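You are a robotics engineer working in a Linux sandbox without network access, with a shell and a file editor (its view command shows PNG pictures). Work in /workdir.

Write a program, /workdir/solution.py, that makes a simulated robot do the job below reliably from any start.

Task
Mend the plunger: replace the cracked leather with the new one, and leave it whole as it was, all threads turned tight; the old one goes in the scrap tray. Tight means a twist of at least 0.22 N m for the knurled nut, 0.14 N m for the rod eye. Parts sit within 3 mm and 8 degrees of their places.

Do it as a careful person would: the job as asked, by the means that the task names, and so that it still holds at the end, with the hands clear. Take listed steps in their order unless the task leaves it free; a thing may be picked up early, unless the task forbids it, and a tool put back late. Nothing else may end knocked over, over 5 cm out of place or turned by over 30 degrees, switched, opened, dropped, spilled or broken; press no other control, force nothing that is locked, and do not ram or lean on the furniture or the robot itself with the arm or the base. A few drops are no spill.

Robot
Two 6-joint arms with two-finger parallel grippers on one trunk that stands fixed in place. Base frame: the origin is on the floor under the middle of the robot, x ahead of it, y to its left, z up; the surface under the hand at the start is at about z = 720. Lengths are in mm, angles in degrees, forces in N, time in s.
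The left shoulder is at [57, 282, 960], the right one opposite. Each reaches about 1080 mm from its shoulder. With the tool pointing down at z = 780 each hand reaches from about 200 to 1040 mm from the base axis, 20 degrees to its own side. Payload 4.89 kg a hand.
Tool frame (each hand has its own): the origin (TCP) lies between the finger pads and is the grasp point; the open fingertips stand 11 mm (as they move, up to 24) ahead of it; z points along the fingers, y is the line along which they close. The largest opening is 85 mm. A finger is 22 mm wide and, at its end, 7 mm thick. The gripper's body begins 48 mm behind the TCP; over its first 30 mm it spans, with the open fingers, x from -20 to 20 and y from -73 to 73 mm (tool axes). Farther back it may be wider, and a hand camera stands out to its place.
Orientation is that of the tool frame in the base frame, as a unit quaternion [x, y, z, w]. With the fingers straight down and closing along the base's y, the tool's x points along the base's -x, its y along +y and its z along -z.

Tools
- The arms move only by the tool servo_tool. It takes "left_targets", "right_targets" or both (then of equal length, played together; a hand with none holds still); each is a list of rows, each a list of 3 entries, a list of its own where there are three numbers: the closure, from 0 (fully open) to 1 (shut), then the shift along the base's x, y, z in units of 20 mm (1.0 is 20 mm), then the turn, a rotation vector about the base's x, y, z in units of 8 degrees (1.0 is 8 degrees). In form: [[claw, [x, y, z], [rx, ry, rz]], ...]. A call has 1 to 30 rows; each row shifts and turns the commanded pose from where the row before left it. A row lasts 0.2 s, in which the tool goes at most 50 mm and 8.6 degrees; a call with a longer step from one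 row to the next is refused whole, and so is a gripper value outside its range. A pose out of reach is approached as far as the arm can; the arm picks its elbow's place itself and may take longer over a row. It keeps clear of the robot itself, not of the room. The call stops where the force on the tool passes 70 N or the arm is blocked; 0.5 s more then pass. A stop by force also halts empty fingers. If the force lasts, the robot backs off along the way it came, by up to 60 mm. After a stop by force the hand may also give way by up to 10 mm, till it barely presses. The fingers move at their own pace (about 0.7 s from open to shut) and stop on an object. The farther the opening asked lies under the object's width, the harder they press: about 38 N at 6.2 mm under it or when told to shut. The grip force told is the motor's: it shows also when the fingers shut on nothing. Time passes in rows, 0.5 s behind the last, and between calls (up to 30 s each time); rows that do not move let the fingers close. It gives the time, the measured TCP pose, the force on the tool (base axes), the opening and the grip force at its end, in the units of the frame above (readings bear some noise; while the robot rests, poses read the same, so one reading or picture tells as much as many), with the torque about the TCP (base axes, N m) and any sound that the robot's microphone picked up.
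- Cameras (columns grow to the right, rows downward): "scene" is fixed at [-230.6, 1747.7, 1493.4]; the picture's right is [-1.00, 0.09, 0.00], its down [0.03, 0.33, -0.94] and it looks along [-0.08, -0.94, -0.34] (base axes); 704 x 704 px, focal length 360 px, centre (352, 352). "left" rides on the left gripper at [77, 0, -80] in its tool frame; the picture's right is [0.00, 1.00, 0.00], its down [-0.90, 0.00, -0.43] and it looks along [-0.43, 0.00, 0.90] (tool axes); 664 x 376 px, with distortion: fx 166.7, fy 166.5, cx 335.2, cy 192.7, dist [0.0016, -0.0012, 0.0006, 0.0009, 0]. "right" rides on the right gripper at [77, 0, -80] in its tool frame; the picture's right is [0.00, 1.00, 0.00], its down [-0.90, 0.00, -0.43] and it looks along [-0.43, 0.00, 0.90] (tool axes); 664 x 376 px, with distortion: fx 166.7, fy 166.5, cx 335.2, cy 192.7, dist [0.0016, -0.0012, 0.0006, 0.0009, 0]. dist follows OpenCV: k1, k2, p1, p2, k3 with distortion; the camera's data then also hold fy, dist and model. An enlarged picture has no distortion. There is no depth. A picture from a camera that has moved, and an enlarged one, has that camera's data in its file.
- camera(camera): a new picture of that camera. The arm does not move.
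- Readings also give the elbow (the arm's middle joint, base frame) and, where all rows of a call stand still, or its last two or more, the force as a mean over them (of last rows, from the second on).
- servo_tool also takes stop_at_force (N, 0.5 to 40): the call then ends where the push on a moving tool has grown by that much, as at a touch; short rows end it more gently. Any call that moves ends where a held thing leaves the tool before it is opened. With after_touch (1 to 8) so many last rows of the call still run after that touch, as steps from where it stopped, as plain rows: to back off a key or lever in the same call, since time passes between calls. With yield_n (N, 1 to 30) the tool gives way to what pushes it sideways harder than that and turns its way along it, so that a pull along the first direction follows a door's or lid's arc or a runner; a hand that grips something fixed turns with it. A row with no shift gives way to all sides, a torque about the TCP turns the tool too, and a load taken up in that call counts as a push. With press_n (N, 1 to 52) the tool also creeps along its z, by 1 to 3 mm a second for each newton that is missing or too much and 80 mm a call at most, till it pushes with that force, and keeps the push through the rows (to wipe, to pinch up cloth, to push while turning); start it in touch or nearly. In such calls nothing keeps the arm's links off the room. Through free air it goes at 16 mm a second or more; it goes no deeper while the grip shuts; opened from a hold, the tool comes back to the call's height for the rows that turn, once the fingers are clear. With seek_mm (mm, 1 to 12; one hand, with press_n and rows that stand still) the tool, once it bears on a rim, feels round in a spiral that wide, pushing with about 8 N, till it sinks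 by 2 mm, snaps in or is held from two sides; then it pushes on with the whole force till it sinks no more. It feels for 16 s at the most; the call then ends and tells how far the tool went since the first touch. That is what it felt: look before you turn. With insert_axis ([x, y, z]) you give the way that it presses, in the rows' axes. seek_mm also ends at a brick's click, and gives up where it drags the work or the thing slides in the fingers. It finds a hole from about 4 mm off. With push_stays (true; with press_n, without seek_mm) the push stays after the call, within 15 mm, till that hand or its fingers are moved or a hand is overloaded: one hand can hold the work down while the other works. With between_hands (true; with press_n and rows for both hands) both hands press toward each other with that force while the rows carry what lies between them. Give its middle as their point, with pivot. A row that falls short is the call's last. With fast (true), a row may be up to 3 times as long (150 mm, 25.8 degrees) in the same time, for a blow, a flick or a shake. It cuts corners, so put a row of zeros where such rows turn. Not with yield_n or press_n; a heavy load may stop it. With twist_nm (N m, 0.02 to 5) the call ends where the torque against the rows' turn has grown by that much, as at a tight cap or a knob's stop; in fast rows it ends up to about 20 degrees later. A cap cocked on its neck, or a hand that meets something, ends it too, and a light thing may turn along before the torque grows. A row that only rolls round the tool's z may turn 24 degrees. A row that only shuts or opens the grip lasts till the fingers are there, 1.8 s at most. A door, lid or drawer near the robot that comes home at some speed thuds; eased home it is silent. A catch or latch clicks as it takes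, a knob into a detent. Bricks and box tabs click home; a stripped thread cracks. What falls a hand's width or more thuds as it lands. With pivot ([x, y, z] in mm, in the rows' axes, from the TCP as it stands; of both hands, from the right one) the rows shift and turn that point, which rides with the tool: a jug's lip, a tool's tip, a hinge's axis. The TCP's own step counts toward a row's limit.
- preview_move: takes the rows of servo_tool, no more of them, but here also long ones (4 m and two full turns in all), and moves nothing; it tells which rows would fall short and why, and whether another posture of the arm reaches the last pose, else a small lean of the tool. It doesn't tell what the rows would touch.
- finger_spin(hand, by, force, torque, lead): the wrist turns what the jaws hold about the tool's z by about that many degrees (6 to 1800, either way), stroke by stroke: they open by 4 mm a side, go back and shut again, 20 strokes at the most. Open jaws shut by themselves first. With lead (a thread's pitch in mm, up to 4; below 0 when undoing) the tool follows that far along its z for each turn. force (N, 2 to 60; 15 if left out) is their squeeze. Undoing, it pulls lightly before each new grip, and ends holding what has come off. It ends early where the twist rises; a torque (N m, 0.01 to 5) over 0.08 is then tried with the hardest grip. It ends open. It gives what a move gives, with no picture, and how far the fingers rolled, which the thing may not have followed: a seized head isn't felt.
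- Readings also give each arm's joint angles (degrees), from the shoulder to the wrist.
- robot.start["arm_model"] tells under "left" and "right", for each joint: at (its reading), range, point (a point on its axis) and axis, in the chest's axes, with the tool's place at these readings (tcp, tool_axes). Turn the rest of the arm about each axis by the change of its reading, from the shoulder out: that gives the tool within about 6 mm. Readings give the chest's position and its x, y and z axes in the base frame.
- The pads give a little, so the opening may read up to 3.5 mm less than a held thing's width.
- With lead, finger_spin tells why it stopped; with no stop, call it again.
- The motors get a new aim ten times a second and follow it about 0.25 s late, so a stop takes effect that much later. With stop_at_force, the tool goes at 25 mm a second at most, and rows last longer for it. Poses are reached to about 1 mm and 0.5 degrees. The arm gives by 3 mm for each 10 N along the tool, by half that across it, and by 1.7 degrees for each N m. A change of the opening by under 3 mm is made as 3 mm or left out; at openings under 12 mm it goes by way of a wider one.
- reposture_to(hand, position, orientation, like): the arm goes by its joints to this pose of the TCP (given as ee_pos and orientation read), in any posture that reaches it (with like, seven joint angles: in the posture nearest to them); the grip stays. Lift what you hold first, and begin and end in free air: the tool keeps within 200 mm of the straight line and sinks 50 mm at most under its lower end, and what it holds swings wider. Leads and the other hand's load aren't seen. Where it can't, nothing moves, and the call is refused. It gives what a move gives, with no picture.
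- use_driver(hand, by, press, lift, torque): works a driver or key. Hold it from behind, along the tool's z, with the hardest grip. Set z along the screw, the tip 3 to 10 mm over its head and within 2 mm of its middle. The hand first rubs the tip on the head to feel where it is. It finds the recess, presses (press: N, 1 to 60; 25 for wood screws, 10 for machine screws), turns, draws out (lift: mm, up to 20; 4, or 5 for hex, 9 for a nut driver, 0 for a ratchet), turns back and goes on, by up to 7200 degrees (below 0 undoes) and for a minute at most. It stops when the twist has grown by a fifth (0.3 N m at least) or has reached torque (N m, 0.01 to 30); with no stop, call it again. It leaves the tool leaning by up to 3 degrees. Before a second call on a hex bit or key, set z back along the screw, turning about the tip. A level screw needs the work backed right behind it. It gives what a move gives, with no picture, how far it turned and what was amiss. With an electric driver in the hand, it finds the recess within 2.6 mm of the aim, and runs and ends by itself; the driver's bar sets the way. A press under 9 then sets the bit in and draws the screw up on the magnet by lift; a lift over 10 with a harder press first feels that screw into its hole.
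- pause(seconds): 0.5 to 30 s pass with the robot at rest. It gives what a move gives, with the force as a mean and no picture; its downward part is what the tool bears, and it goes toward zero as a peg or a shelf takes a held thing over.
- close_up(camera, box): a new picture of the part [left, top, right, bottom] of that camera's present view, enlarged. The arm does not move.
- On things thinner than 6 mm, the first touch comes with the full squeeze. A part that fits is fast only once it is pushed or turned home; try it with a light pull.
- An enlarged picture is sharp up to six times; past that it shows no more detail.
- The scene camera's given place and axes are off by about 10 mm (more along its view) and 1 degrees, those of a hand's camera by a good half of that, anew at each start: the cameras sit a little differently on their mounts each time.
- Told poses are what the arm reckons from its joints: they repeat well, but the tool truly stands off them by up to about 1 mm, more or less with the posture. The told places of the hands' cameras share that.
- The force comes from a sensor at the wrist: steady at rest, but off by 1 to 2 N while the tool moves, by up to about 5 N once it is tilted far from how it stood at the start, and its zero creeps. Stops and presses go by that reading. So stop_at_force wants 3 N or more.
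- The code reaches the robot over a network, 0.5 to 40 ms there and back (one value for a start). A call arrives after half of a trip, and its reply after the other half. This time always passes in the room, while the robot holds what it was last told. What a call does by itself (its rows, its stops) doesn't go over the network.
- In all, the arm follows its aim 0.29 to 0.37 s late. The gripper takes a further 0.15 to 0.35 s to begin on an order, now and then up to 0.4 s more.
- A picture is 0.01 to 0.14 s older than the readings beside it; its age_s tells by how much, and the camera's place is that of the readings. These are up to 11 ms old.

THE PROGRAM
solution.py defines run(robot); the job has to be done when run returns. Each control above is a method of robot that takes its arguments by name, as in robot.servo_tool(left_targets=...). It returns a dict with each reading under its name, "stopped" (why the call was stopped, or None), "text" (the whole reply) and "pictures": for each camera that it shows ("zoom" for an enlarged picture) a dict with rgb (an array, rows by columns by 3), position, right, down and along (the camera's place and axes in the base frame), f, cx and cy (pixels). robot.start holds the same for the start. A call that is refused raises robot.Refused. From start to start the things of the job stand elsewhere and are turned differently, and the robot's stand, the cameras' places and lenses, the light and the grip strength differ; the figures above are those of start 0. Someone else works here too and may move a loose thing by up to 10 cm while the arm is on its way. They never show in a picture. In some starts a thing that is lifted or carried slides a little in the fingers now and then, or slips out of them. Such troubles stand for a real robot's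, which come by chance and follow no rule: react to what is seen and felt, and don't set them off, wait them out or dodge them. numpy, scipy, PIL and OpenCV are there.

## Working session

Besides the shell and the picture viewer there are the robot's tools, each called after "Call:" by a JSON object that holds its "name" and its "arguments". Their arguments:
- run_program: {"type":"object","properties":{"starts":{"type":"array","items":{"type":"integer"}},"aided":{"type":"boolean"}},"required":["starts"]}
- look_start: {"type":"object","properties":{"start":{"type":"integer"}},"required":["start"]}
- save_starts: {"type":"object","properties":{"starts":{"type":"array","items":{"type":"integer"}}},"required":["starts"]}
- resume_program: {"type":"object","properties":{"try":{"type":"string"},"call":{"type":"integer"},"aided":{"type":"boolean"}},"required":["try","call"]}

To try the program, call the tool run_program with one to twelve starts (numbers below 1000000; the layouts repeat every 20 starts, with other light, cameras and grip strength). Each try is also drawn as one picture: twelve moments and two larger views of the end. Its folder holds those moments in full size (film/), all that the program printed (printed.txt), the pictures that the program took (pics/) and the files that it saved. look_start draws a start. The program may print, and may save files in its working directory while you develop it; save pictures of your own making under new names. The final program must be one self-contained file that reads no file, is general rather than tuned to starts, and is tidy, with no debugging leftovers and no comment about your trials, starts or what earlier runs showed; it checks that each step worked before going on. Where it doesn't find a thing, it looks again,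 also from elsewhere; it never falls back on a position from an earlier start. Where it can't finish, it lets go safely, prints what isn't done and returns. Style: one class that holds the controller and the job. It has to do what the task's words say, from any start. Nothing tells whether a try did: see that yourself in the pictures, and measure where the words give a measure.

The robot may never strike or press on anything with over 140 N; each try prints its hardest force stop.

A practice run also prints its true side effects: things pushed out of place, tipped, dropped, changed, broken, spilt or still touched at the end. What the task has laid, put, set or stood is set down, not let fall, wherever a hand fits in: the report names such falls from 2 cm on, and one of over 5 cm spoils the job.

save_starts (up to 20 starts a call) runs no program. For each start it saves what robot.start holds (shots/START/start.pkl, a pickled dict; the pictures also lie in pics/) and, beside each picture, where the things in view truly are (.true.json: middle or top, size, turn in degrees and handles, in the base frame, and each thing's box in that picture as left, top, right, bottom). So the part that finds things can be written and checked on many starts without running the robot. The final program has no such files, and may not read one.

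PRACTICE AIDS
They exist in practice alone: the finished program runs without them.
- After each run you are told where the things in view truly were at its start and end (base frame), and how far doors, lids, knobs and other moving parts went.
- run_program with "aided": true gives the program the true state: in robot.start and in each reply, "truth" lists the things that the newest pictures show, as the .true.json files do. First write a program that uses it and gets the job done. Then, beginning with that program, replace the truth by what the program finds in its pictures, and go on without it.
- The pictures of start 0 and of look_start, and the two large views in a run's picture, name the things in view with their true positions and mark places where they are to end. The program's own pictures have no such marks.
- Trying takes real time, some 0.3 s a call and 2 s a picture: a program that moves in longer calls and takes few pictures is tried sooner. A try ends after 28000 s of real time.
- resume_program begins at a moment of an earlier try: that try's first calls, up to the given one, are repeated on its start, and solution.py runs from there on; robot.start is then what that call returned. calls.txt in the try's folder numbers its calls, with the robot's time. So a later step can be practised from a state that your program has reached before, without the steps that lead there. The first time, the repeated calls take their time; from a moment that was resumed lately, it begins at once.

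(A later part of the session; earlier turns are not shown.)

Call:
{"name": "run_program", "arguments": {"starts": [201,202,203,204,214,219,205,206,208,209,211,217]}}

```text
start 201: the program ran to its end; ended at 791 s after 451 calls; force stops 0; side effects: none; picture: runs/024_start201/film.png
truly, at the start (base frame, mm): new leather middle [756.0, -300.0, 740.0], turned -105.0 degrees; follower ring middle [700.0, -70.0, 794.0], turned -90.0 degrees; valve disc middle [700.0, -70.0, 829.0], turned -90.0 degrees; valve weight middle [700.0, -70.0, 844.0], turned -90.0 degrees; knurled nut middle [700.0, -70.0, 816.0], turned -90.0 degrees; rod eye middle [700.0, -70.0, 887.0], turned -90.0 degrees; cracked leather middle [700.0, -70.0, 785.0], turned -90.0 degrees; scrap tin top [795.0, 274.0, 724.0], turned -111.0 degrees
truly, at the end (base frame, mm): new leather middle [700.0, -70.0, 785.0], turned -104.0 degrees; follower ring middle [700.0, -69.0, 794.0], turned -117.0 degrees; valve disc middle [700.0, -69.0, 829.0], turned -90.0 degrees; valve weight middle [700.0, -69.0, 844.0], turned -90.0 degrees; rod eye middle [700.0, -70.0, 887.0], turned -93.0 degrees; cracked leather middle [794.0, 275.0, 734.0], turned -59.0 degrees; scrap tin top [795.0, 274.0, 724.0], turned -111.0 degrees
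truly, parts that move: cream market box lid flap turns from 90 (shut) to 0 (open) degrees: 0 at the start, 0 to 0 on the way, 0 at the end
The knurled nut has taken a twist of 0.53 N m.
The rod eye has taken a twist of 0.85 N m.
The plunger is mended, and the old leather lies in the scrap tray.

start 202: the program ran to its end; ended at 767 s after 424 calls; force stops 0; side effects: none; picture: runs/024_start202/film.png
truly, at the start (base frame, mm): new leather middle [691.0, -343.0, 740.0], turned -72.0 degrees; follower ring middle [650.0, -120.0, 794.0], turned -90.0 degrees; valve disc middle [650.0, -120.0, 829.0], turned -90.0 degrees; valve weight middle [650.0, -120.0, 844.0], turned -90.0 degrees; knurled nut middle [650.0, -120.0, 816.0], turned -90.0 degrees; rod eye middle [650.0, -120.0, 887.0], turned -90.0 degrees; cracked leather middle [650.0, -120.0, 785.0], turned -90.0 degrees; scrap tin top [676.0, 200.0, 724.0], turned -107.0 degrees; blackcurrant jam jar middle [811.0, -798.0, 969.0], turned -174.0 degrees; scrap tray middle [676.0, 200.0, 732.0], turned -107.0 degrees; pump leaflet middle [895.0, -419.0, 853.0], turned -93.0 degrees; leather board middle [691.0, -343.0, 725.0], turned -72.0 degrees
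truly, at the end (base frame, mm): new leather middle [651.0, -120.0, 785.0], turned -74.0 degrees; follower ring middle [651.0, -120.0, 794.0], turned -89.0 degrees; valve disc middle [650.0, -120.0, 829.0], turned -89.0 degrees; valve weight middle [650.0, -120.0, 844.0], turned -90.0 degrees; rod eye middle [650.0, -120.0, 887.0], turned -91.0 degrees; cracked leather middle [678.0, 200.0, 734.0], turned -90.0 degrees; scrap tin top [676.0, 200.0, 724.0], turned -107.0 degrees
truly, parts that move: cream market box left back ear turns from 90 (shut) to 0 (open) degrees: 0 at the start, 0 to 0 on the way, 0 at the end; cream market box left lid wing turns from 90 (shut) to 0 (open) degrees: 0 at the start, 0 to 0 on the way, 0 at the end; cream market box back wall turns from 90 (shut) to 0 (open) degrees: -0 at the start, -0 to -0 on the way, -0 at the end; cream market box lid turns from 90 (shut) to 0 (open) degrees: 0 at the start, 0 to 0 on the way, 0 at the end; cream market box lid flap turns from 90 (shut) to 0 (open) degrees: 0 at the start, 0 to 0 on the way, 0 at the end
The knurled nut has taken a twist of 0.53 N m.
The rod eye has taken a twist of 0.67 N m.
The plunger is mended, and the old leather lies in the scrap tray.

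start 203: the program ran to its end; ended at 817 s after 456 calls; force stops 0; side effects: none; picture: runs/024_start203/film.png
truly, at the start (base frame, mm): new leather middle [712.0, 278.0, 740.0], turned 85.0 degrees; follower ring middle [750.0, 70.0, 794.0], turned 90.0 degrees; valve disc middle [750.0, 70.0, 829.0], turned 90.0 degrees; valve weight middle [750.0, 70.0, 844.0], turned 90.0 degrees; rod eye middle [750.0, 70.0, 887.0], turned 90.0 degrees; cracked leather middle [750.0, 70.0, 785.0], turned 90.0 degrees; scrap tin top [658.0, -307.0, 724.0], turned 70.0 degrees; pump leaflet middle [503.0, 374.0, 853.0], turned 89.0 degrees
truly, at the end (base frame, mm): new leather middle [750.0, 69.0, 785.0], turned 84.0 degrees; follower ring middle [751.0, 69.0, 794.0], turned 89.0 degrees; valve disc middle [751.0, 69.0, 829.0], turned 91.0 degrees; valve weight middle [751.0, 69.0, 844.0], turned 90.0 degrees; knurled nut middle [750.0, 70.0, 816.0], turned -150.0 degrees; rod eye middle [750.0, 70.0, 887.0], turned -91.0 degrees; cracked leather middle [657.0, -307.0, 734.0], turned 73.0 degrees; scrap tin top [658.0, -307.0, 724.0], turned 70.0 degrees; pump leaflet middle [503.0, 374.0, 853.0], turned 89.0 degrees
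Trying again: the fingers missed the rod eye.
The knurled nut has taken a twist of 0.53 N m.
The rod eye has taken a twist of 0.76 N m.
The plunger is mended, and the old leather lies in the scrap tray.

start 204: the program ran to its end; ended at 837 s after 462 calls; force stops 0; side effects: none; picture: runs/024_start204/film.png
truly, at the start (base frame, mm): new leather middle [733.0, -229.0, 740.0], turned -96.0 degrees; follower ring middle [700.0, -20.0, 794.0], turned -90.0 degrees; valve disc middle [700.0, -20.0, 829.0], turned -90.0 degrees; valve weight middle [700.0, -20.0, 844.0], turned -90.0 degrees; knurled nut middle [700.0, -20.0, 816.0], turned -90.0 degrees; rod eye middle [700.0, -20.0, 887.0], turned -90.0 degrees; cracked leather middle [700.0, -20.0, 785.0], turned -90.0 degrees; scrap tin top [791.0, 328.0, 724.0], turned -86.0 degrees; leather board middle [733.0, -229.0, 725.0], turned -96.0 degrees
truly, at the end (base frame, mm): new leather middle [700.0, -20.0, 785.0], turned -100.0 degrees; follower ring middle [700.0, -19.0, 794.0], turned -96.0 degrees; valve disc middle [699.0, -20.0, 829.0], turned -89.0 degrees; valve weight middle [700.0, -19.0, 844.0], turned -83.0 degrees; knurled nut middle [700.0, -20.0, 816.0], turned 64.0 degrees; rod eye middle [700.0, -20.0, 887.0], turned -91.0 degrees; cracked leather middle [790.0, 328.0, 734.0], turned -85.0 degrees; scrap tin top [791.0, 328.0, 724.0], turned -86.0 degrees
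truly, parts that move: cream market box left lid wing turns from 90 (shut) to 0 (open) degrees: 0 at the start, 0 to 0 on the way, 0 at the end; cream market box lid turns from 90 (shut) to 0 (open) degrees: 0 at the start, 0 to 0 on the way, 0 at the end; cream market box lid flap turns from 90 (shut) to 0 (open) degrees: 0 at the start, 0 to 0 on the way, 0 at the end
The knurled nut has taken a twist of 0.56 N m.
The rod eye has taken a twist of 0.63 N m.
The plunger is mended, and the old leather lies in the scrap tray.

start 214: the program ran to its end; ended at 842 s after 474 calls; force stops 0; side effects: none; picture: runs/024_start214/film.png
truly, at the start (base frame, mm): new leather middle [665.0, 286.0, 740.0], turned 81.0 degrees; follower ring middle [750.0, 70.0, 794.0], turned 90.0 degrees; valve disc middle [750.0, 70.0, 829.0], turned 90.0 degrees; valve weight middle [750.0, 70.0, 844.0], turned 90.0 degrees; rod eye middle [750.0, 70.0, 887.0], turned 90.0 degrees; cracked leather middle [750.0, 70.0, 785.0], turned 90.0 degrees; scrap tin top [670.0, -252.0, 724.0], turned 68.0 degrees; pump leaflet middle [490.0, 390.0, 853.0], turned 90.0 degrees
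truly, at the end (base frame, mm): new leather middle [750.0, 70.0, 785.0], turned 80.0 degrees; follower ring middle [749.0, 69.0, 794.0], turned 88.0 degrees; valve disc middle [751.0, 69.0, 829.0], turned 91.0 degrees; valve weight middle [751.0, 69.0, 844.0], turned 91.0 degrees; knurled nut middle [750.0, 69.0, 816.0], turned -154.0 degrees; rod eye middle [750.0, 69.0, 887.0], turned -92.0 degrees; cracked leather middle [671.0, -253.0, 734.0], turned 88.0 degrees; scrap tin top [670.0, -252.0, 724.0], turned 68.0 degrees; pump leaflet middle [490.0, 390.0, 853.0], turned 90.0 degrees
Trying again: the knurled nut slipped out of the fingers.
The knurled nut has taken a twist of 0.57 N m.
Trying again: the rod eye slipped out of the fingers.
The rod eye has taken a twist of 0.76 N m.
The plunger is mended, and the old leather lies in the scrap tray.

start 219: the program ran to its end; ended at 859 s after 495 calls; force stops 0; side effects: none; picture: runs/024_start219/film.png
truly, at the start (base frame, mm): new leather middle [679.0, -354.0, 740.0], turned -87.0 degrees; follower ring middle [650.0, -120.0, 794.0], turned -90.0 degrees; valve disc middle [650.0, -120.0, 829.0], turned -90.0 degrees; valve weight middle [650.0, -120.0, 844.0], turned -90.0 degrees; knurled nut middle [650.0, -120.0, 816.0], turned -90.0 degrees; rod eye middle [650.0, -120.0, 887.0], turned -90.0 degrees; cracked leather middle [650.0, -120.0, 785.0], turned -90.0 degrees; scrap tin top [689.0, 215.0, 724.0], turned -109.0 degrees; leather board middle [679.0, -354.0, 725.0], turned -87.0 degrees; scrap tray middle [689.0, 215.0, 732.0], turned -109.0 degrees; plunger stand middle [650.0, -120.0, 797.0], turned -90.0 degrees; pump leaflet middle [906.0, -440.0, 853.0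], turned -92.0 degrees
truly, at the end (base frame, mm): new leather middle [651.0, -120.0, 785.0], turned -89.0 degrees; follower ring middle [651.0, -121.0, 794.0], turned -92.0 degrees; valve disc middle [650.0, -121.0, 829.0], turned -90.0 degrees; valve weight middle [650.0, -120.0, 844.0], turned -90.0 degrees; knurled nut middle [650.0, -120.0, 816.0], turned 65.0 degrees; rod eye middle [650.0, -120.0, 887.0], turned -92.0 degrees; cracked leather middle [689.0, 214.0, 734.0], turned -105.0 degrees; scrap tin top [689.0, 215.0, 724.0], turned -109.0 degrees
truly, parts that move: cream market box left back ear turns from 90 (shut) to 0 (open) degrees: 0 at the start, 0 to 0 on the way, 0 at the end; cream market box left lid wing turns from 90 (shut) to 0 (open) degrees: 0 at the start, 0 to 0 on the way, 0 at the end; cream market box back wall turns from 90 (shut) to 0 (open) degrees: -0 at the start, -0 to -0 on the way, -0 at the end; cream market box lid turns from 90 (shut) to 0 (open) degrees: 0 at the start, 0 to 0 on the way, 0 at the end
Trying again: the valve weight slipped out of the fingers.
Trying again: the knurled nut slipped out of the fingers.
Trying again: the follower ring is not where it was seen.
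The knurled nut has taken a twist of 0.52 N m.
The rod eye has taken a twist of 0.36 N m.
The plunger is mended, and the old leather lies in the scrap tray.

start 205: the program ran to its end; ended at 830 s after 479 calls; force stops 0; side effects: none; picture: runs/024_start205/film.png
truly, at the start (base frame, mm): new leather middle [755.0, -313.0, 740.0], turned -74.0 degrees; follower ring middle [700.0, -120.0, 794.0], turned -90.0 degrees; valve disc middle [700.0, -120.0, 829.0], turned -90.0 degrees; valve weight middle [700.0, -120.0, 844.0], turned -90.0 degrees; knurled nut middle [700.0, -120.0, 816.0], turned -90.0 degrees; rod eye middle [700.0, -120.0, 887.0], turned -90.0 degrees; cracked leather middle [700.0, -120.0, 785.0], turned -90.0 degrees; scrap tin top [771.0, 197.0, 724.0], turned -81.0 degrees; scrap tray middle [771.0, 197.0, 732.0], turned -81.0 degrees
truly, at the end (base frame, mm): new leather middle [700.0, -120.0, 785.0], turned -76.0 degrees; follower ring middle [700.0, -120.0, 794.0], turned -100.0 degrees; valve disc middle [701.0, -119.0, 829.0], turned -90.0 degrees; valve weight middle [701.0, -120.0, 844.0], turned -90.0 degrees; knurled nut middle [700.0, -120.0, 816.0], turned 62.0 degrees; rod eye middle [700.0, -120.0, 887.0], turned -92.0 degrees; cracked leather middle [769.0, 197.0, 734.0], turned -87.0 degrees; scrap tin top [771.0, 197.0, 724.0], turned -81.0 degrees
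truly, parts that move: cream market box left lid wing turns from 90 (shut) to 0 (open) degrees: 0 at the start, 0 to 0 on the way, 0 at the end; cream market box lid turns from 90 (shut) to 0 (open) degrees: 0 at the start, 0 to 0 on the way, 0 at the end; cream market box lid flap turns from 90 (shut) to 0 (open) degrees: 0 at the start, 0 to 0 on the way, 0 at the end
Trying again: the knurled nut slipped out of the fingers.
Trying again: the fingers missed the follower ring.
The knurled nut has taken a twist of 0.48 N m.
The rod eye has taken a twist of 0.74 N m.
The plunger is mended, and the old leather lies in the scrap tray.

start 206: the program ran to its end; ended at 777 s after 433 calls; force stops 0; side effects: none; picture: runs/024_start206/film.png
truly, at the start (base frame, mm): new leather middle [707.0, -197.0, 740.0], turned -103.0 degrees; follower ring middle [650.0, 30.0, 794.0], turned -90.0 degrees; valve disc middle [650.0, 30.0, 829.0], turned -90.0 degrees; valve weight middle [650.0, 30.0, 844.0], turned -90.0 degrees; knurled nut middle [650.0, 30.0, 816.0], turned -90.0 degrees; rod eye middle [650.0, 30.0, 887.0], turned -90.0 degrees; cracked leather middle [650.0, 30.0, 785.0], turned -90.0 degrees; scrap tin top [677.0, 347.0, 724.0], turned -87.0 degrees; scrap tray middle [677.0, 347.0, 732.0], turned -87.0 degrees; leather board middle [707.0, -197.0, 725.0], turned -103.0 degrees
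truly, at the end (base frame, mm): new leather middle [650.0, 30.0, 785.0], turned -105.0 degrees; follower ring middle [650.0, 30.0, 794.0], turned -116.0 degrees; valve disc middle [650.0, 30.0, 829.0], turned -89.0 degrees; valve weight middle [649.0, 29.0, 844.0], turned -89.0 degrees; knurled nut middle [650.0, 30.0, 816.0], turned 49.0 degrees; rod eye middle [650.0, 30.0, 887.0], turned -106.0 degrees; cracked leather middle [677.0, 346.0, 734.0], turned -74.0 degrees; scrap tin top [678.0, 347.0, 724.0], turned -87.0 degrees
truly, parts that move: cream market box lid flap turns from 90 (shut) to 0 (open) degrees: 0 at the start, 0 to 0 on the way, 0 at the end
The knurled nut has taken a twist of 0.57 N m.
The rod eye has taken a twist of 0.77 N m.
The plunger is mended, and the old leather lies in the scrap tray.

start 208: the program ran to its end; ended at 797 s after 446 calls; force stops 0; side effects: none; picture: runs/024_start208/film.png
truly, at the start (base frame, mm): new leather middle [727.0, -262.0, 740.0], turned -65.0 degrees; follower ring middle [700.0, -70.0, 794.0], turned -90.0 degrees; valve disc middle [700.0, -70.0, 829.0], turned -90.0 degrees; valve weight middle [700.0, -70.0, 844.0], turned -90.0 degrees; knurled nut middle [700.0, -70.0, 816.0], turned -90.0 degrees; rod eye middle [700.0, -70.0, 887.0], turned -90.0 degrees; cracked leather middle [700.0, -70.0, 785.0], turned -90.0 degrees; scrap tin top [730.0, 280.0, 724.0], turned -101.0 degrees; leather board middle [727.0, -262.0, 725.0], turned -65.0 degrees; scrap tray middle [730.0, 280.0, 732.0], turned -101.0 degrees; plunger stand middle [700.0, -70.0, 797.0], turned -90.0 degrees; pump leaflet middle [959.0, -382.0, 853.0], turned -94.0 degrees
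truly, at the end (base frame, mm): new leather middle [699.0, -70.0, 785.0], turned -67.0 degrees; follower ring middle [700.0, -69.0, 794.0], turned -97.0 degrees; valve disc middle [700.0, -69.0, 829.0], turned -89.0 degrees; valve weight middle [699.0, -69.0, 844.0], turned -90.0 degrees; knurled nut middle [700.0, -70.0, 816.0], turned 66.0 degrees; rod eye middle [700.0, -70.0, 887.0], turned -91.0 degrees; cracked leather middle [729.0, 282.0, 734.0], turned -89.0 degrees; scrap tin top [730.0, 280.0, 724.0], turned -101.0 degrees
truly, parts that move: cream market box lid flap turns from 90 (shut) to 0 (open) degrees: 0 at the start, 0 to 0 on the way, 0 at the end
The knurled nut has taken a twist of 0.50 N m.
The rod eye has taken a twist of 0.66 N m.
The plunger is mended, and the old leather lies in the scrap tray.

start 209: the program ran to its end; ended at 797 s after 445 calls; force stops 0; side effects: none; picture: runs/024_start209/film.png
truly, at the start (base frame, mm): new leather middle [685.0, -351.0, 740.0], turned -111.0 degrees; follower ring middle [650.0, -120.0, 794.0], turned -90.0 degrees; valve disc middle [650.0, -120.0, 829.0], turned -90.0 degrees; valve weight middle [650.0, -120.0, 844.0], turned -90.0 degrees; knurled nut middle [650.0, -120.0, 816.0], turned -90.0 degrees; rod eye middle [650.0, -120.0, 887.0], turned -90.0 degrees; cracked leather middle [650.0, -120.0, 785.0], turned -90.0 degrees; scrap tin top [745.0, 237.0, 724.0], turned -97.0 degrees; scrap tray middle [745.0, 237.0, 732.0], turned -97.0 degrees; plunger stand middle [650.0, -120.0, 797.0], turned -90.0 degrees; leather board middle [685.0, -351.0, 725.0], turned -111.0 degrees
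truly, at the end (base frame, mm): new leather middle [650.0, -121.0, 785.0], turned -111.0 degrees; follower ring middle [650.0, -121.0, 794.0], turned -94.0 degrees; valve disc middle [649.0, -120.0, 829.0], turned -90.0 degrees; valve weight middle [649.0, -121.0, 844.0], turned -89.0 degrees; knurled nut middle [650.0, -120.0, 816.0], turned 63.0 degrees; rod eye middle [650.0, -120.0, 887.0], turned -92.0 degrees; cracked leather middle [744.0, 237.0, 734.0], turned -90.0 degrees; scrap tin top [745.0, 237.0, 724.0], turned -97.0 degrees
truly, parts that move: cream market box lid turns from 90 (shut) to 0 (open) degrees: 0 at the start, 0 to 0 on the way, 0 at the end; cream market box lid flap turns from 90 (shut) to 0 (open) degrees: 0 at the start, 0 to 0 on the way, 0 at the end
The knurled nut has taken a twist of 0.50 N m.
The rod eye has taken a twist of 0.49 N m.
The plunger is mended, and the old leather lies in the scrap tray.

start 211: the program ran to its end; ended at 764 s after 433 calls; force stops 0; side effects: none; picture: runs/024_start211/film.png
truly, at the start (base frame, mm): new leather middle [672.0, -253.0, 740.0], turned -100.0 degrees; follower ring middle [650.0, -70.0, 794.0], turned -90.0 degrees; valve disc middle [650.0, -70.0, 829.0], turned -90.0 degrees; valve weight middle [650.0, -70.0, 844.0], turned -90.0 degrees; knurled nut middle [650.0, -70.0, 816.0], turned -90.0 degrees; rod eye middle [650.0, -70.0, 887.0], turned -90.0 degrees; cracked leather middle [650.0, -70.0, 785.0], turned -90.0 degrees; scrap tin top [681.0, 242.0, 724.0], turned -100.0 degrees; leather board middle [672.0, -253.0, 725.0], turned -100.0 degrees; scrap tray middle [681.0, 242.0, 732.0], turned -100.0 degrees; plunger stand middle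 [650.0, -70.0, 797.0], turned -90.0 degrees
truly, at the end (base frame, mm): new leather middle [650.0, -70.0, 785.0], turned -105.0 degrees; follower ring middle [650.0, -70.0, 794.0], turned -88.0 degrees; valve disc middle [651.0, -70.0, 829.0], turned -94.0 degrees; valve weight middle [651.0, -70.0, 844.0], turned -89.0 degrees; knurled nut middle [650.0, -70.0, 816.0], turned 72.0 degrees; rod eye middle [650.0, -70.0, 887.0], turned -91.0 degrees; cracked leather middle [680.0, 242.0, 734.0], turned -89.0 degrees; scrap tin top [681.0, 242.0, 724.0], turned -100.0 degrees
truly, parts that move: cream market box lid turns from 90 (shut) to 0 (open) degrees: 0 at the start, 0 to 0 on the way, 0 at the end; cream market box lid flap turns from 90 (shut) to 0 (open) degrees: 0 at the start, 0 to 0 on the way, 0 at the end
The knurled nut has taken a twist of 0.54 N m.
The rod eye has taken a twist of 0.52 N m.
The plunger is mended, and the old leather lies in the scrap tray.

start 217: the program ran to its end; ended at 780 s after 433 calls; force stops 0; side effects: none; picture: runs/024_start217/film.png
truly, at the start (base frame, mm): new leather middle [675.0, -266.0, 740.0], turned -66.0 degrees; follower ring middle [650.0, -20.0, 794.0], turned -90.0 degrees; valve disc middle [650.0, -20.0, 829.0], turned -90.0 degrees; valve weight middle [650.0, -20.0, 844.0], turned -90.0 degrees; rod eye middle [650.0, -20.0, 887.0], turned -90.0 degrees; cracked leather middle [650.0, -20.0, 785.0], turned -90.0 degrees; scrap tin top [731.0, 309.0, 724.0], turned -102.0 degrees
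truly, at the end (base frame, mm): new leather middle [650.0, -19.0, 785.0], turned -67.0 degrees; follower ring middle [651.0, -20.0, 794.0], turned -96.0 degrees; valve disc middle [650.0, -20.0, 829.0], turned -90.0 degrees; valve weight middle [650.0, -19.0, 844.0], turned -90.0 degrees; knurled nut middle [650.0, -20.0, 816.0], turned 49.0 degrees; rod eye middle [650.0, -20.0, 887.0], turned -92.0 degrees; cracked leather middle [729.0, 307.0, 734.0], turned -76.0 degrees; scrap tin top [731.0, 309.0, 724.0], turned -102.0 degrees
The knurled nut has taken a twist of 0.53 N m.
The rod eye has taken a twist of 0.56 N m.
The plunger is mended, and the old leather lies in the scrap tray.
```

```bash
cd /workdir && cat dev/t17.py && python3 dev/t17.py 024 | cut -c1-330
```

```text
"""Twist readings of each tightening."""
import glob,re,sys
for f in sorted(glob.glob('runs/%s*/log.txt'%sys.argv[1])):
    seq=[]; 
    for l in open(f):
        if 'tighten>roll' in l:
            M=eval(re.search(r'M (\[[^]]*\])',l)[1]); y=re.search(r'yaw (\S+)',l)
            seq.append((M[2], y and y[1]))
        elif seq and ('RELEASED' in l):
            print(f[5:-8], l.split()[2:4], ' '.join('%.2f'%m for m,_ in seq[-26:]), '| yaw', seq[0][1], seq[-1][1]); seq=[]
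        elif seq and 'screw_down' in l: seq.append((9,seq[-1][1]))
024_start201 ['knurled', 'nut'] 0.15 0.21 0.31 0.37 0.39 0.53 | yaw None None
024_start201 ['rod', 'eye'] 0.15 0.17 0.18 0.19 0.19 0.22 0.25 0.24 0.24 0.25 0.26 0.85 | yaw None None
024_start202 ['knurled', 'nut'] 0.05 0.13 0.14 0.23 0.27 0.11 0.32 0.42 0.38 0.53 | yaw None None
024_start202 ['rod', 'eye'] 0.13 0.18 0.17 0.19 0.21 0.23 0.23 0.22 0.22 0.23 0.67 | yaw None None
024_start203 ['knurled', 'nut'] 0.14 0.18 0.16 0.23 0.48 0.53 | yaw None None
024_start203 ['rod', 'eye'] 0.17 0.17 0.20 0.21 0.21 0.23 0.24 0.26 0.25 0.26 0.26 0.76 | yaw None None
024_start204 ['knurled', 'nut'] 0.10 0.26 0.16 0.20 0.53 0.48 0.47 0.40 0.44 0.33 0.36 0.31 0.32 0.20 0.22 0.21 0.23 0.16 0.13 0.13 0.03 -0.05 0.08 0.25 0.36 0.56 | yaw None None
024_start204 ['rod', 'eye'] 0.15 0.17 0.18 0.21 0.20 0.22 0.20 0.24 0.25 0.25 0.23 0.25 0.63 | yaw None None
024_start205 ['knurled', 'nut'] 0.15 0.18 0.29 0.33 0.41 0.48 0.48 0.44 0.46 0.42 0.39 0.42 0.29 0.30 0.29 0.23 0.20 0.20 0.17 0.10 0.12 -0.01 -0.04 0.11 | yaw None None
024_start205 ['rod', 'eye'] 0.17 0.18 0.19 0.21 0.21 0.22 0.25 0.26 0.26 0.25 0.27 0.74 | yaw None None
024_start206 ['knurled', 'nut'] 0.10 0.15 0.01 0.23 0.34 0.33 0.21 0.38 0.46 0.57 | yaw None None
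024_start206 ['rod', 'eye'] 0.16 0.17 0.18 0.20 0.21 0.24 0.24 0.23 0.22 0.25 0.25 0.77 | yaw None None
024_start208 ['knurled', 'nut'] 0.04 0.23 0.29 0.38 0.40 0.41 0.44 0.50 0.49 0.38 0.38 0.29 0.38 0.30 0.24 0.31 0.28 0.25 0.19 0.18 0.17 0.13 0.06 0.02 | yaw None None
024_start208 ['rod', 'eye'] 0.15 0.17 0.16 0.21 0.20 0.22 0.22 0.20 0.23 0.24 0.25 0.66 | yaw None None
024_start209 ['knurled', 'nut'] 0.06 0.19 0.26 0.31 0.15 0.35 0.41 0.48 0.49 0.50 0.45 0.35 0.32 0.36 0.38 0.30 0.28 0.25 0.25 0.22 0.14 0.19 0.13 0.07 0.05 0.05 | yaw None None
024_start209 ['rod', 'eye'] 0.13 0.16 0.18 0.20 0.21 0.22 0.25 0.25 0.24 0.24 0.24 0.49 | yaw None None
024_start211 ['knurled', 'nut'] 0.17 0.22 0.26 0.23 0.41 0.45 0.26 0.34 0.54 | yaw None None
024_start211 ['rod', 'eye'] 0.15 0.18 0.16 0.21 0.21 0.23 0.25 0.25 0.24 0.25 0.52 | yaw None None
024_start214 ['knurled', 'nut'] 0.15 0.10 0.20 0.33 0.20 0.16 0.12 0.04 -0.05 0.22 0.30 0.41 0.57 | yaw None None
024_start214 ['rod', 'eye'] 0.18 0.16 0.19 0.20 0.22 0.22 0.23 0.24 0.25 0.23 0.76 | yaw None None
024_start217 ['knurled', 'nut'] 0.10 0.20 0.22 0.34 0.41 0.42 0.49 0.23 0.36 0.53 | yaw None None
024_start217 ['rod', 'eye'] 0.19 0.19 0.20 0.21 0.21 0.27 0.29 0.28 0.28 0.28 0.56 | yaw None None
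024_start219 ['knurled', 'nut'] 0.13 0.20 0.22 0.37 0.44 0.22 0.43 0.52 0.45 0.43 0.38 0.42 0.39 0.32 0.31 0.22 0.28 0.22 0.21 0.18 0.17 0.16 0.10 0.04 -0.01 | yaw None None
024_start219 ['rod', 'eye'] 0.15 0.17 0.20 0.20 0.20 0.22 0.23 0.26 0.25 0.27 0.24 0.36 | yaw None None
```

View /workdir/runs/024_start206/film.png

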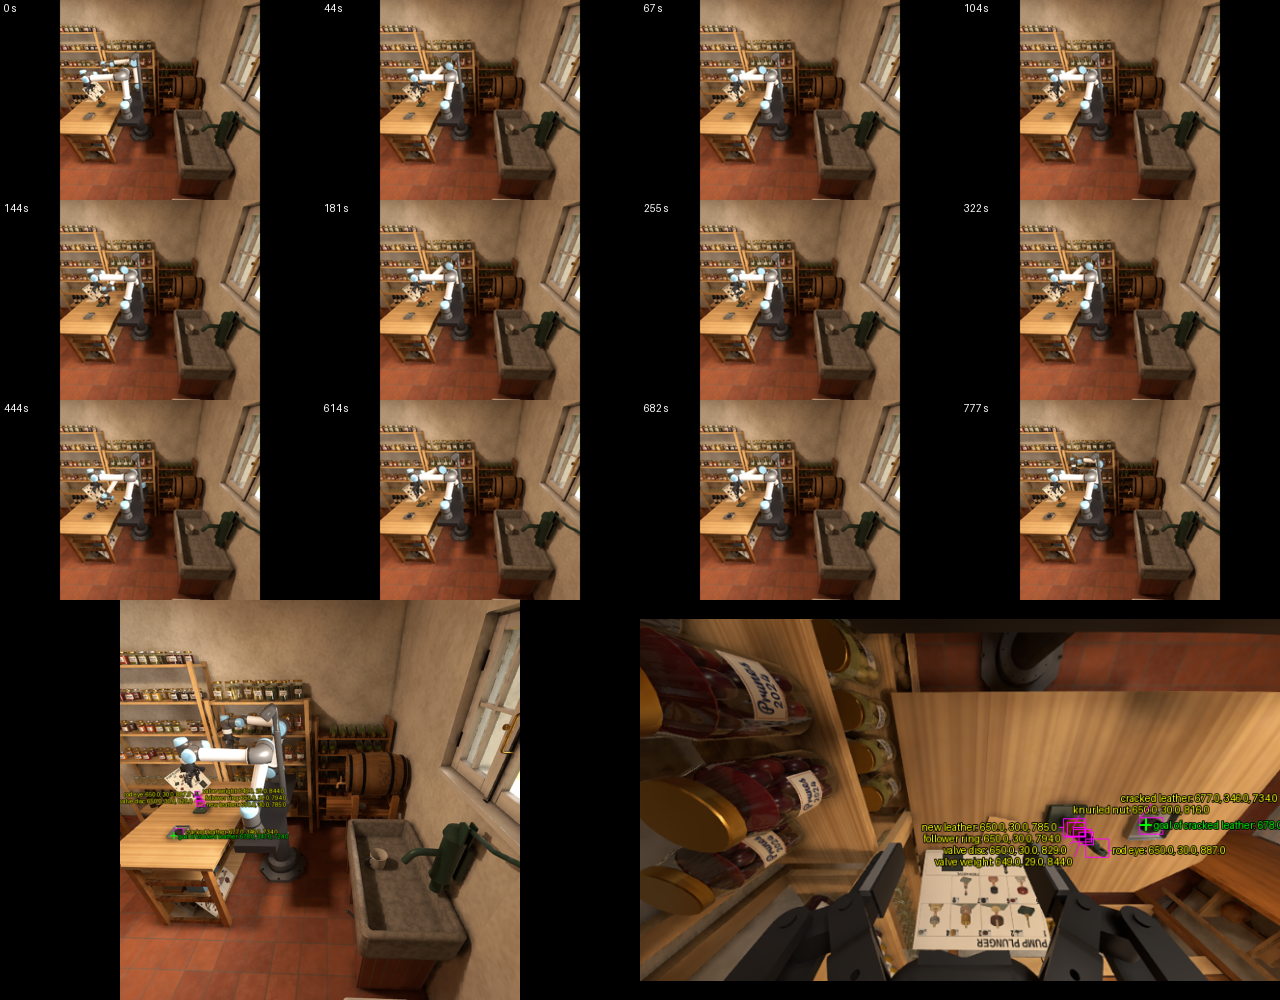

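```bash
cd /workdir && for s in 024_start206 024_start208 020_start158; do echo == $s; n=$(grep -n 'PLAN rod eye rod' runs/$s/log.txt | tail -1 | cut -d: -f1); sed -n "$n,\$p" runs/$s/log.txt | cut -c1-230 | grep -v 'tighten' | sed -n '1,1p;9,34p'; done
```

```text
== 024_start206
 657.4 PLAN rod eye rod ('right', [0.05, 0.01, 0.0, 0.0]) cpu 0.1
 671.4     travel>glide r 12 [139.9, 0.6, 77.5, 0.1, 0.0, 90.2] -> [649.9, 31.2, 947.2, 90.3, 0.2] F [-0.3, 0.0, -1.7] M [-0.03, -0.03, -0.04] op 12.0 41.9 H at [649.8, 31.3, 899.8] yaw None 
 671.4   guess plunger stand #74 n 1 score [0.73] colour 0.88 at [649.1, 29.6, 720.0] OK cpu 0.1
 672.5     put>glide r 1 [-1.0, -1.4, -4.8, 0.0, -0.0, 0.0] -> [648.7, 29.8, 942.6, 90.2, 0.2] F [0.3, 0.3, -1.3] M [-0.05, 0.04, -0.01] op 12.0 41.8 H at [648.6, 29.9, 895.2] yaw None 
 674.5     lower>sink r 15 [0.0, 0.0, -36.2, 0.0, 0.0, 0.0] -> [649.0, 29.0, 919.1, 90.2, 0.2] F [1.9, 0.3, -2.7] M [-0.05, -0.15, -0.02] op 12.0 41.6 H at [649.0, 29.0, 871.7] yaw None stopped in row 8 (right hand): the force on 
 675.4     screw_down>start_thread r 1 [0.0, 0.0, -2.5, 0.0, 0.0, 0.0] -> [648.9, 29.0, 919.1, 90.2, 0.1] F [3.0, -0.5, 0.5] M [0.05, -0.08, -0.02] op 12.0 41.4 H at [649.0, 29.1, 871.7] yaw None 
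 678.4     start_thread>roll r 12 [0.0, 0.0, -0.4, 0.0, 0.0, -90.0] -> [648.4, 30.4, 918.8, 0.3, 0.1] F [0.7, 0.0, 2.2] M [0.02, -0.01, 0.02] op 12.0 41.8 H at [648.5, 30.3, 871.4] yaw None 
 679.3     screw_down>start_thread r 1 [0.0, 0.0, 2.5, 0.0, 0.0, 0.0] -> [648.4, 30.4, 918.8, 0.3, 0.1] F [2.1, 3.2, -3.7] M [0.05, -0.06, -0.02] op 12.0 41.7 H at [648.5, 30.4, 871.4] yaw None 
 680.8     start_thread>comes_free r 4 [0.0, 0.0, 4.0, 0.0, 0.0, 0.0] -> [648.5, 30.4, 918.9, 0.3, 0.1] F [3.1, 1.9, -11.5] M [0.05, -0.12, -0.01] op 12.0 42.0 H at [648.6, 30.4, 871.5] yaw None 
 681.6     start_thread>comes_free r 1 [0.0, 0.0, -4.0, 0.0, 0.0, 0.0] -> [648.5, 30.4, 918.9, 0.3, 0.1] F [2.3, 3.2, -3.8] M [0.06, 0.01, -0.02] op 12.0 41.8 H at [648.6, 30.4, 871.5] yaw None 
 683.5     regrip>open_to r 1 [0.0, 0.0, 0.0, 0.0, 0.0, 0.0] -> [648.5, 30.5, 918.8, 0.5, 0.1] F [0.1, -0.1, -0.3] M [0.02, 0.0, -0.01] op 41.7 0.0 
 685.8     regrip>roll r 8 [0.0, 0.0, 0.0, 0.0, 0.0, 179.9] -> [648.4, 29.4, 920.1, 180.3, 0.0] F [-0.3, 0.2, -0.3] M [-0.02, -0.06, -0.02] op 41.7 0.1 
 686.7     regrip>glide r 1 [0.5, 0.5, -1.0, -0.1, -0.0, 0.0] -> [648.4, 30.5, 919.1, 180.1, 0.0] F [-0.1, -0.1, -0.6] M [0.02, -0.02, -0.03] op 41.7 0.0 
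 688.8     grip>open_to r 1 [0.0, 0.0, 0.0, 0.0, 0.0, 0.0] -> [648.4, 30.3, 919.1, 180.1, 0.0] F [0.0, -1.2, 0.5] M [-0.02, 0.01, 0.02] op 12.0 41.8 
 692.2     screw_down>roll r 14 [0.0, 0.0, -1.3, 0.0, 0.0, -321.1] -> [648.8, 29.6, 917.9, -141.0, 0.0] F [-0.1, -2.8, 0.4] M [0.0, 0.05, 0.04] op 12.0 42.1 H at [649.2, 30.0, 869.4] yaw None 
 693.5     regrip>open_to r 1 [0.0, 0.0, 0.0, 0.0, 0.0, 0.0] -> [648.7, 30.7, 917.8, -141.1, 0.0] F [0.3, 0.0, 0.3] M [0.01, 0.04, -0.0] op 41.7 0.0 
 697.2     regrip>roll r 15 [0.0, 0.0, 0.0, 0.0, 0.0, 336.1] -> [648.6, 30.1, 918.1, 195.4, 0.0] F [0.2, 0.2, 0.8] M [-0.02, 0.03, -0.0] op 41.7 0.1 
 698.0     regrip>glide r 1 [0.3, -0.2, -0.3, 0.0, 0.0, -0.4] -> [648.7, 30.1, 918.1, 194.9, 0.0] F [0.0, 0.1, 0.4] M [-0.02, 0.0, -0.0] op 41.7 0.0 
 699.5     grip>open_to r 1 [0.0, 0.0, 0.0, 0.0, 0.0, 0.0] -> [648.9, 30.1, 918.2, 194.8, 0.0] F [-2.6, -0.2, 0.3] M [0.0, -0.01, -0.03] op 12.0 42.0 
 703.2     screw_down>roll r 15 [0.0, 0.0, -1.4, 0.0, 0.0, -335.9] -> [648.9, 29.8, 916.6, -141.0, 0.0] F [0.1, 0.0, 2.6] M [0.03, 0.0, 0.05] op 12.0 42.3 H at [648.9, 29.8, 867.7] yaw None 
 704.4     regrip>open_to r 1 [0.0, 0.0, 0.0, 0.0, 0.0, 0.0] -> [649.0, 30.0, 915.8, -141.1, 0.0] F [0.1, 0.3, -0.3] M [-0.05, 0.03, 0.02] op 41.7 0.2 
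 708.1     regrip>roll r 15 [0.0, 0.0, 0.0, 0.0, 0.0, 336.1] -> [649.0, 30.1, 916.0, 195.3, -0.1] F [0.2, 0.0, 0.2] M [-0.01, 0.02, 0.01] op 41.7 0.1 
 709.0     regrip>glide r 1 [-0.1, -0.2, 0.3, 0.2, -0.1, -0.3] -> [649.0, 30.1, 916.0, 194.7, -0.1] F [0.2, -0.1, 0.4] M [0.01, 0.03, 0.01] op 41.7 0.0 
 710.6     grip>open_to r 1 [0.0, 0.0, 0.0, 0.0, 0.0, 0.0] -> [649.1, 30.1, 916.6, 194.7, -0.1] F [0.2, 0.2, 0.7] M [0.05, 0.03, -0.03] op 12.0 41.9 
 714.3     screw_down>roll r 15 [0.0, 0.0, -1.4, 0.0, 0.0, -335.8] -> [649.3, 30.0, 915.1, -140.8, -0.1] F [-0.6, 0.5, -0.8] M [-0.02, -0.01, 0.03] op 12.0 41.6 H at [649.0, 29.9, 866.3] yaw None 
 715.6     regrip>open_to r 1 [0.0, 0.0, 0.0, 0.0, 0.0, 0.0] -> [649.3, 30.0, 915.1, -140.8, -0.1] F [-0.4, 0.5, -0.6] M [-0.07, -0.06, 0.0] op 41.7 0.0 
 719.3     regrip>roll r 15 [0.0, 0.0, 0.0, 0.0, 0.0, 335.7] -> [649.3, 30.2, 915.1, 194.8, 0.1] F [0.2, 0.1, -0.6] M [0.0, 0.02, -0.01] op 41.7 0.0 
== 024_start208
 677.4 PLAN rod eye rod ('right', [0.05, 0.27, 0.0, 0.0]) cpu 0.1
 691.0     travel>glide r 12 [140.6, -0.1, 77.5, -0.1, -0.0, 90.4] -> [700.7, -68.9, 947.1, 90.6, -0.1] F [-0.4, -0.1, -1.9] M [-0.02, -0.06, -0.03] op 11.9 30.5 H at [700.8, -68.8, 899.8] yaw None 
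 691.0   guess plunger stand #74 n 1 score [0.77] colour 0.86 at [701.1, -69.1, 720.0] OK cpu 0.1
 692.1     put>glide r 1 [-0.1, -0.4, -4.8, 0.3, 0.1, 0.1] -> [700.8, -69.0, 942.5, 91.0, -0.5] F [0.3, 0.0, -1.3] M [-0.01, 0.03, -0.02] op 11.9 30.6 H at [701.1, -68.6, 895.2] yaw None 
 694.3     lower>sink r 15 [0.0, 0.0, -36.1, 0.0, 0.0, 0.0] -> [700.2, -69.5, 918.3, 90.9, -0.2] F [-0.1, -0.2, 0.5] M [-0.06, 0.05, 0.0] op 11.9 30.9 H at [700.3, -69.3, 871.0] yaw None stopped in row 9 (right hand): the force on
 695.2     screw_down>start_thread r 1 [0.0, 0.0, -2.5, 0.0, 0.0, 0.0] -> [700.2, -69.5, 918.3, 90.9, -0.2] F [-0.6, -0.5, 4.0] M [-0.06, 0.07, -0.01] op 11.9 30.3 H at [700.3, -69.3, 871.0] yaw None 
 698.2     start_thread>roll r 12 [0.0, 0.0, -0.4, 0.0, 0.0, -90.0] -> [700.3, -69.5, 917.9, 0.8, -0.3] F [-0.7, -0.6, 3.6] M [0.0, 0.06, 0.01] op 11.9 30.6 H at [700.6, -69.6, 870.6] yaw None 
 699.1     screw_down>start_thread r 1 [0.0, 0.0, 2.5, 0.0, 0.0, 0.0] -> [700.3, -69.5, 918.0, 0.8, -0.3] F [0.2, 0.1, -2.3] M [-0.01, -0.02, 0.02] op 11.9 30.7 H at [700.6, -69.6, 870.7] yaw None 
 700.5     start_thread>comes_free r 4 [0.0, 0.0, 4.0, 0.0, 0.0, 0.0] -> [700.3, -69.5, 918.0, 0.8, -0.3] F [-0.4, 0.3, -14.6] M [0.0, -0.02, 0.01] op 11.9 30.5 H at [700.6, -69.6, 870.7] yaw None 
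 701.4     start_thread>comes_free r 1 [0.0, 0.0, -4.0, 0.0, 0.0, 0.0] -> [700.3, -69.5, 918.0, 0.8, -0.3] F [-1.6, -0.3, -4.9] M [-0.02, 0.04, 0.01] op 11.9 31.0 H at [700.6, -69.6, 870.7] yaw None 
 703.1     regrip>open_to r 1 [0.0, 0.0, 0.0, 0.0, 0.0, 0.0] -> [700.3, -69.5, 918.0, 0.8, -0.3] F [-0.1, 0.0, -0.2] M [-0.01, -0.02, -0.01] op 41.6 0.2 
 705.3     regrip>roll r 8 [0.0, 0.0, 0.0, 0.0, 0.0, 180.0] -> [700.6, -68.9, 918.9, 181.0, -0.3] F [0.4, -0.4, -0.1] M [0.04, 0.05, -0.02] op 41.6 0.1 
 706.2     regrip>glide r 1 [0.0, -0.1, 0.2, 0.0, -0.3, -0.2] -> [700.6, -69.0, 918.8, 180.8, -0.2] F [0.2, -0.1, 0.0] M [0.0, 0.02, -0.03] op 41.6 0.1 
 708.3     grip>open_to r 1 [0.0, 0.0, 0.0, 0.0, 0.0, 0.0] -> [700.5, -69.8, 918.8, 180.8, -0.3] F [-0.2, -2.7, -0.2] M [-0.05, 0.01, 0.01] op 11.9 30.7 
 712.0     screw_down>roll r 15 [0.0, 0.0, -1.4, 0.0, 0.0, -330.7] -> [700.7, -69.4, 917.3, -150.1, -0.2] F [0.2, -0.5, -0.1] M [-0.01, -0.02, 0.04] op 11.9 31.4 H at [700.8, -69.1, 869.1] yaw None 
 713.2     regrip>open_to r 1 [0.0, 0.0, 0.0, 0.0, 0.0, 0.0] -> [700.7, -69.4, 917.3, -150.1, -0.2] F [-0.4, 0.1, 0.3] M [-0.02, -0.06, 0.01] op 41.6 0.0 
 716.9     regrip>roll r 15 [0.0, 0.0, 0.0, 0.0, 0.0, 336.3] -> [700.3, -69.3, 917.1, 186.3, -0.1] F [-0.1, 0.0, -0.2] M [-0.01, -0.01, -0.0] op 41.6 0.0 
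 717.7     regrip>glide r 1 [0.3, 0.3, 0.6, -0.1, -0.1, -0.1] -> [700.3, -69.3, 917.1, 186.2, -0.1] F [0.0, -0.1, -0.1] M [0.01, 0.01, -0.0] op 41.6 0.1 
 719.2     grip>open_to r 1 [0.0, 0.0, 0.0, 0.0, 0.0, 0.0] -> [700.4, -69.6, 917.3, 186.1, -0.1] F [0.0, -2.2, -0.5] M [-0.06, -0.05, -0.01] op 11.9 30.7 
 723.0     screw_down>roll r 15 [0.0, 0.0, -1.4, 0.0, 0.0, -336.0] -> [700.2, -69.4, 915.8, -149.9, -0.1] F [-0.9, -3.4, -0.1] M [0.02, 0.0, 0.04] op 11.9 30.7 H at [700.4, -69.2, 867.7] yaw None 
 724.3     regrip>open_to r 1 [0.0, 0.0, 0.0, 0.0, 0.0, 0.0] -> [700.7, -68.5, 916.0, -150.0, -0.1] F [-0.3, 0.0, 0.2] M [0.0, -0.05, 0.01] op 41.6 0.1 
 728.0     regrip>roll r 15 [0.0, 0.0, 0.0, 0.0, 0.0, 336.1] -> [700.5, -68.5, 916.4, 186.4, -0.0] F [-0.5, 0.3, -0.2] M [-0.03, -0.09, 0.01] op 41.6 0.0 
 728.8     regrip>glide r 1 [0.1, -0.5, -0.2, 0.1, 0.0, -0.3] -> [700.3, -69.7, 915.7, 186.2, -0.0] F [-0.1, 0.0, 0.1] M [0.01, -0.02, 0.01] op 41.6 0.1 
 730.3     grip>open_to r 1 [0.0, 0.0, 0.0, 0.0, 0.0, 0.0] -> [700.2, -69.8, 915.9, 185.7, -0.0] F [-0.4, -0.1, 0.1] M [-0.08, 0.02, -0.03] op 11.9 30.7 
 734.0     screw_down>roll r 15 [0.0, 0.0, -1.4, 0.0, 0.0, -335.6] -> [700.6, -69.6, 914.4, -149.7, 0.1] F [0.0, -0.3, -0.1] M [0.0, 0.03, 0.03] op 11.9 30.8 H at [701.1, -69.2, 866.3] yaw None 
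 735.4     regrip>open_to r 1 [0.0, 0.0, 0.0, 0.0, 0.0, 0.0] -> [700.6, -69.6, 914.4, -149.7, 0.1] F [0.2, 0.1, -0.3] M [-0.02, 0.04, 0.01] op 41.6 0.1 
 739.1     regrip>roll r 15 [0.0, 0.0, 0.0, 0.0, 0.0, 335.8] -> [701.0, -69.5, 914.5, 186.3, 0.0] F [-0.4, 0.1, -0.3] M [-0.04, -0.06, -0.01] op 41.6 0.1 
== 020_start158
 663.6 PLAN rod eye rod ('right', [0.05, -0.28, 0.0, 0.0]) cpu 0.1
 674.4     lift>rise r 3 [0.0, 0.0, 12.0, 0.0, 0.0, 0.0] -> [559.8, 30.4, 779.6, -0.2, 0.1] F [-0.6, -0.1, -2.5] M [0.02, -0.08, -0.01] op 12.1 29.2 H err [-0.8, 0.5, -0.5] slant 0.0/0 yaw 180.0 
 676.1     travel>glide r 4 [0.0, 0.0, 90.0, -0.3, 0.0, -0.0] -> [559.5, 30.6, 869.5, -0.3, -0.0] F [-0.4, -0.3, -1.7] M [0.06, -0.05, -0.01] op 12.1 30.1 H err [-1.0, 0.5, 0.4] slant 0.6/0 yaw 180.0 
 679.2     travel>glide r 12 [139.8, -0.2, 77.2, 0.2, 0.1, 88.3] -> [700.4, 30.2, 946.3, 88.1, 0.2] F [-0.4, 0.2, -2.0] M [-0.03, -0.05, 0.0] op 12.1 30.3 H err [0.4, -0.4, 0.2] slant 0.4/0 yaw -92.0 
 679.2   guess plunger stand #73 n 1 score [0.71] colour 0.81 err [-0.7, -0.4, 0.0] slant 0.0/0 OK cpu 0.1
 680.2     put>glide r 1 [-1.1, 0.2, -3.6, 0.1, 0.1, -0.1] -> [699.2, 31.0, 942.5, 88.1, 0.2] F [-0.7, 0.2, -1.6] M [-0.03, -0.07, 0.0] op 12.1 29.9 H err [0.0, -0.6, -0.6] slant 0.1/0 yaw -92.0 
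 682.8     lower>sink r 17 [0.0, 0.0, -35.9, 0.0, 0.0, 0.0] -> [699.7, 30.9, 920.7, 88.1, 0.2] F [0.0, -1.1, -1.0] M [0.12, 0.0, 0.01] op 12.1 29.8 H err [-0.4, 0.3, -0.4] slant 0.2/0 yaw -92.0 stopped in row 10 (right hand): the 
 683.6     screw_down>start_thread r 1 [0.0, 0.0, -2.5, 0.0, 0.0, 0.0] -> [699.8, 31.0, 918.9, 88.1, 0.1] F [0.9, -0.2, 1.4] M [-0.01, -0.18, 0.0] op 12.1 29.7 H err [-0.3, 0.4, -0.2] slant 0.1/1 yaw -92.0 
 686.7     start_thread>roll r 12 [0.0, 0.0, -0.4, 0.0, 0.0, -90.0] -> [699.7, 30.5, 918.4, -2.2, -0.3] F [4.4, 0.8, 0.6] M [0.0, -0.08, 0.03] op 12.1 29.4 H err [-0.7, 0.6, 0.3] slant 0.5/0 yaw 178.0 
 687.5     screw_down>start_thread r 1 [0.0, 0.0, 2.5, 0.0, 0.0, 0.0] -> [699.7, 30.5, 918.5, -2.2, -0.3] F [5.0, 1.2, -3.3] M [0.02, -0.14, 0.02] op 12.1 29.9 H err [-0.7, 0.6, 0.4] slant 0.5/0 yaw 178.0 
 689.0     start_thread>comes_free r 4 [0.0, 0.0, 4.0, 0.0, 0.0, 0.0] -> [699.6, 30.5, 918.5, -2.2, -0.3] F [5.5, 1.9, -10.5] M [0.04, -0.27, 0.01] op 12.1 29.6 H err [-0.8, 0.6, 0.4] slant 0.5/0 yaw 178.0 
 689.9     start_thread>comes_free r 1 [0.0, 0.0, -4.0, 0.0, 0.0, 0.0] -> [699.7, 30.5, 918.5, -2.2, -0.3] F [4.4, 1.1, -2.8] M [0.03, -0.2, 0.01] op 12.1 30.3 H err [-0.7, 0.6, 0.4] slant 0.5/0 yaw 178.0 
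 692.2     regrip>open_to r 1 [0.0, 0.0, 0.0, 0.0, 0.0, 0.0] -> [699.7, 30.5, 918.5, -2.3, -0.3] F [-0.7, -0.1, -0.2] M [0.02, -0.09, -0.01] op 41.7 0.0 
 694.4     regrip>roll r 8 [0.0, 0.0, 0.0, 0.0, 0.0, 180.1] -> [699.3, 30.5, 920.8, 178.4, -0.2] F [-0.5, -0.1, -0.5] M [0.01, -0.06, -0.01] op 41.7 0.1 
 695.3     regrip>glide r 1 [-0.0, -0.6, -1.7, 0.3, -0.2, -0.6] -> [699.3, 29.4, 918.5, 177.8, 0.2] F [-0.5, -0.1, -0.3] M [0.01, -0.05, -0.01] op 41.7 0.0 
 696.7     grip>open_to r 1 [0.0, 0.0, 0.0, 0.0, 0.0, 0.0] -> [699.4, 30.4, 919.0, 177.5, 0.3] F [0.8, 2.5, 0.1] M [0.09, 0.02, 0.04] op 12.1 29.7 
 700.2     screw_down>roll r 14 [0.0, 0.0, -1.3, 0.0, 0.0, -320.2] -> [699.6, 30.1, 917.4, -142.8, 0.3] F [-0.4, 0.5, 0.3] M [-0.02, -0.02, 0.04] op 12.1 29.7 H err [-0.5, 0.0, -0.5] slant 0.3/0 yaw -143.0 
 701.5     regrip>open_to r 1 [0.0, 0.0, 0.0, 0.0, 0.0, 0.0] -> [699.6, 29.9, 917.3, -142.8, 0.3] F [0.2, -0.3, 0.2] M [0.04, 0.01, 0.02] op 41.7 0.2 
 705.1     regrip>roll r 15 [0.0, 0.0, 0.0, 0.0, 0.0, 336.1] -> [699.5, 30.0, 917.3, 193.6, 0.4] F [-0.2, -0.1, 0.3] M [0.03, -0.05, 0.0] op 41.7 0.1 
 706.0     regrip>glide r 1 [-0.2, -0.1, 0.5, -0.2, 0.3, -0.3] -> [699.5, 29.9, 917.3, 193.4, -0.1] F [0.3, 0.1, 0.3] M [-0.01, 0.02, 0.0] op 41.7 0.1 
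 707.4     grip>open_to r 1 [0.0, 0.0, 0.0, 0.0, 0.0, 0.0] -> [699.6, 30.2, 917.9, 193.3, 0.0] F [0.6, 1.1, -0.5] M [0.05, -0.05, -0.03] op 12.1 29.6 
 711.2     screw_down>roll r 15 [0.0, 0.0, -1.4, 0.0, 0.0, -336.2] -> [699.7, 30.2, 916.5, -142.8, -0.1] F [0.9, 3.4, -0.8] M [-0.01, 0.03, 0.04] op 12.1 29.5 H err [-0.6, -0.1, 0.4] slant 0.3/0 yaw -143.0 
 712.4     regrip>open_to r 1 [0.0, 0.0, 0.0, 0.0, 0.0, 0.0] -> [699.4, 29.5, 916.3, -142.8, -0.1] F [0.1, -0.4, 0.0] M [0.05, 0.02, 0.01] op 41.7 0.1 
 716.1     regrip>roll r 15 [0.0, 0.0, 0.0, 0.0, 0.0, 336.1] -> [699.4, 29.6, 916.4, 193.4, -0.3] F [-0.7, -0.7, 0.2] M [0.1, -0.08, 0.0] op 41.7 0.1 
 717.0     regrip>glide r 1 [-0.1, 0.3, -0.1, -0.1, -0.4, -0.1] -> [699.2, 29.7, 916.3, 193.4, 0.1] F [-0.6, -0.6, -0.5] M [0.08, -0.07, 0.01] op 41.7 0.1 
 718.4     grip>open_to r 1 [0.0, 0.0, 0.0, 0.0, 0.0, 0.0] -> [699.3, 30.3, 916.6, 193.2, 0.2] F [0.5, 2.6, 0.5] M [0.01, 0.03, -0.04] op 12.1 30.2 
 722.1     screw_down>roll r 15 [0.0, 0.0, -1.4, 0.0, 0.0, -335.9] -> [699.3, 30.3, 915.1, -142.9, 0.1] F [0.7, 0.9, 3.0] M [-0.04, 0.09, 0.02] op 12.1 29.6 H err [-0.7, 0.1, -0.2] slant 0.4/0 yaw -143.0 
```

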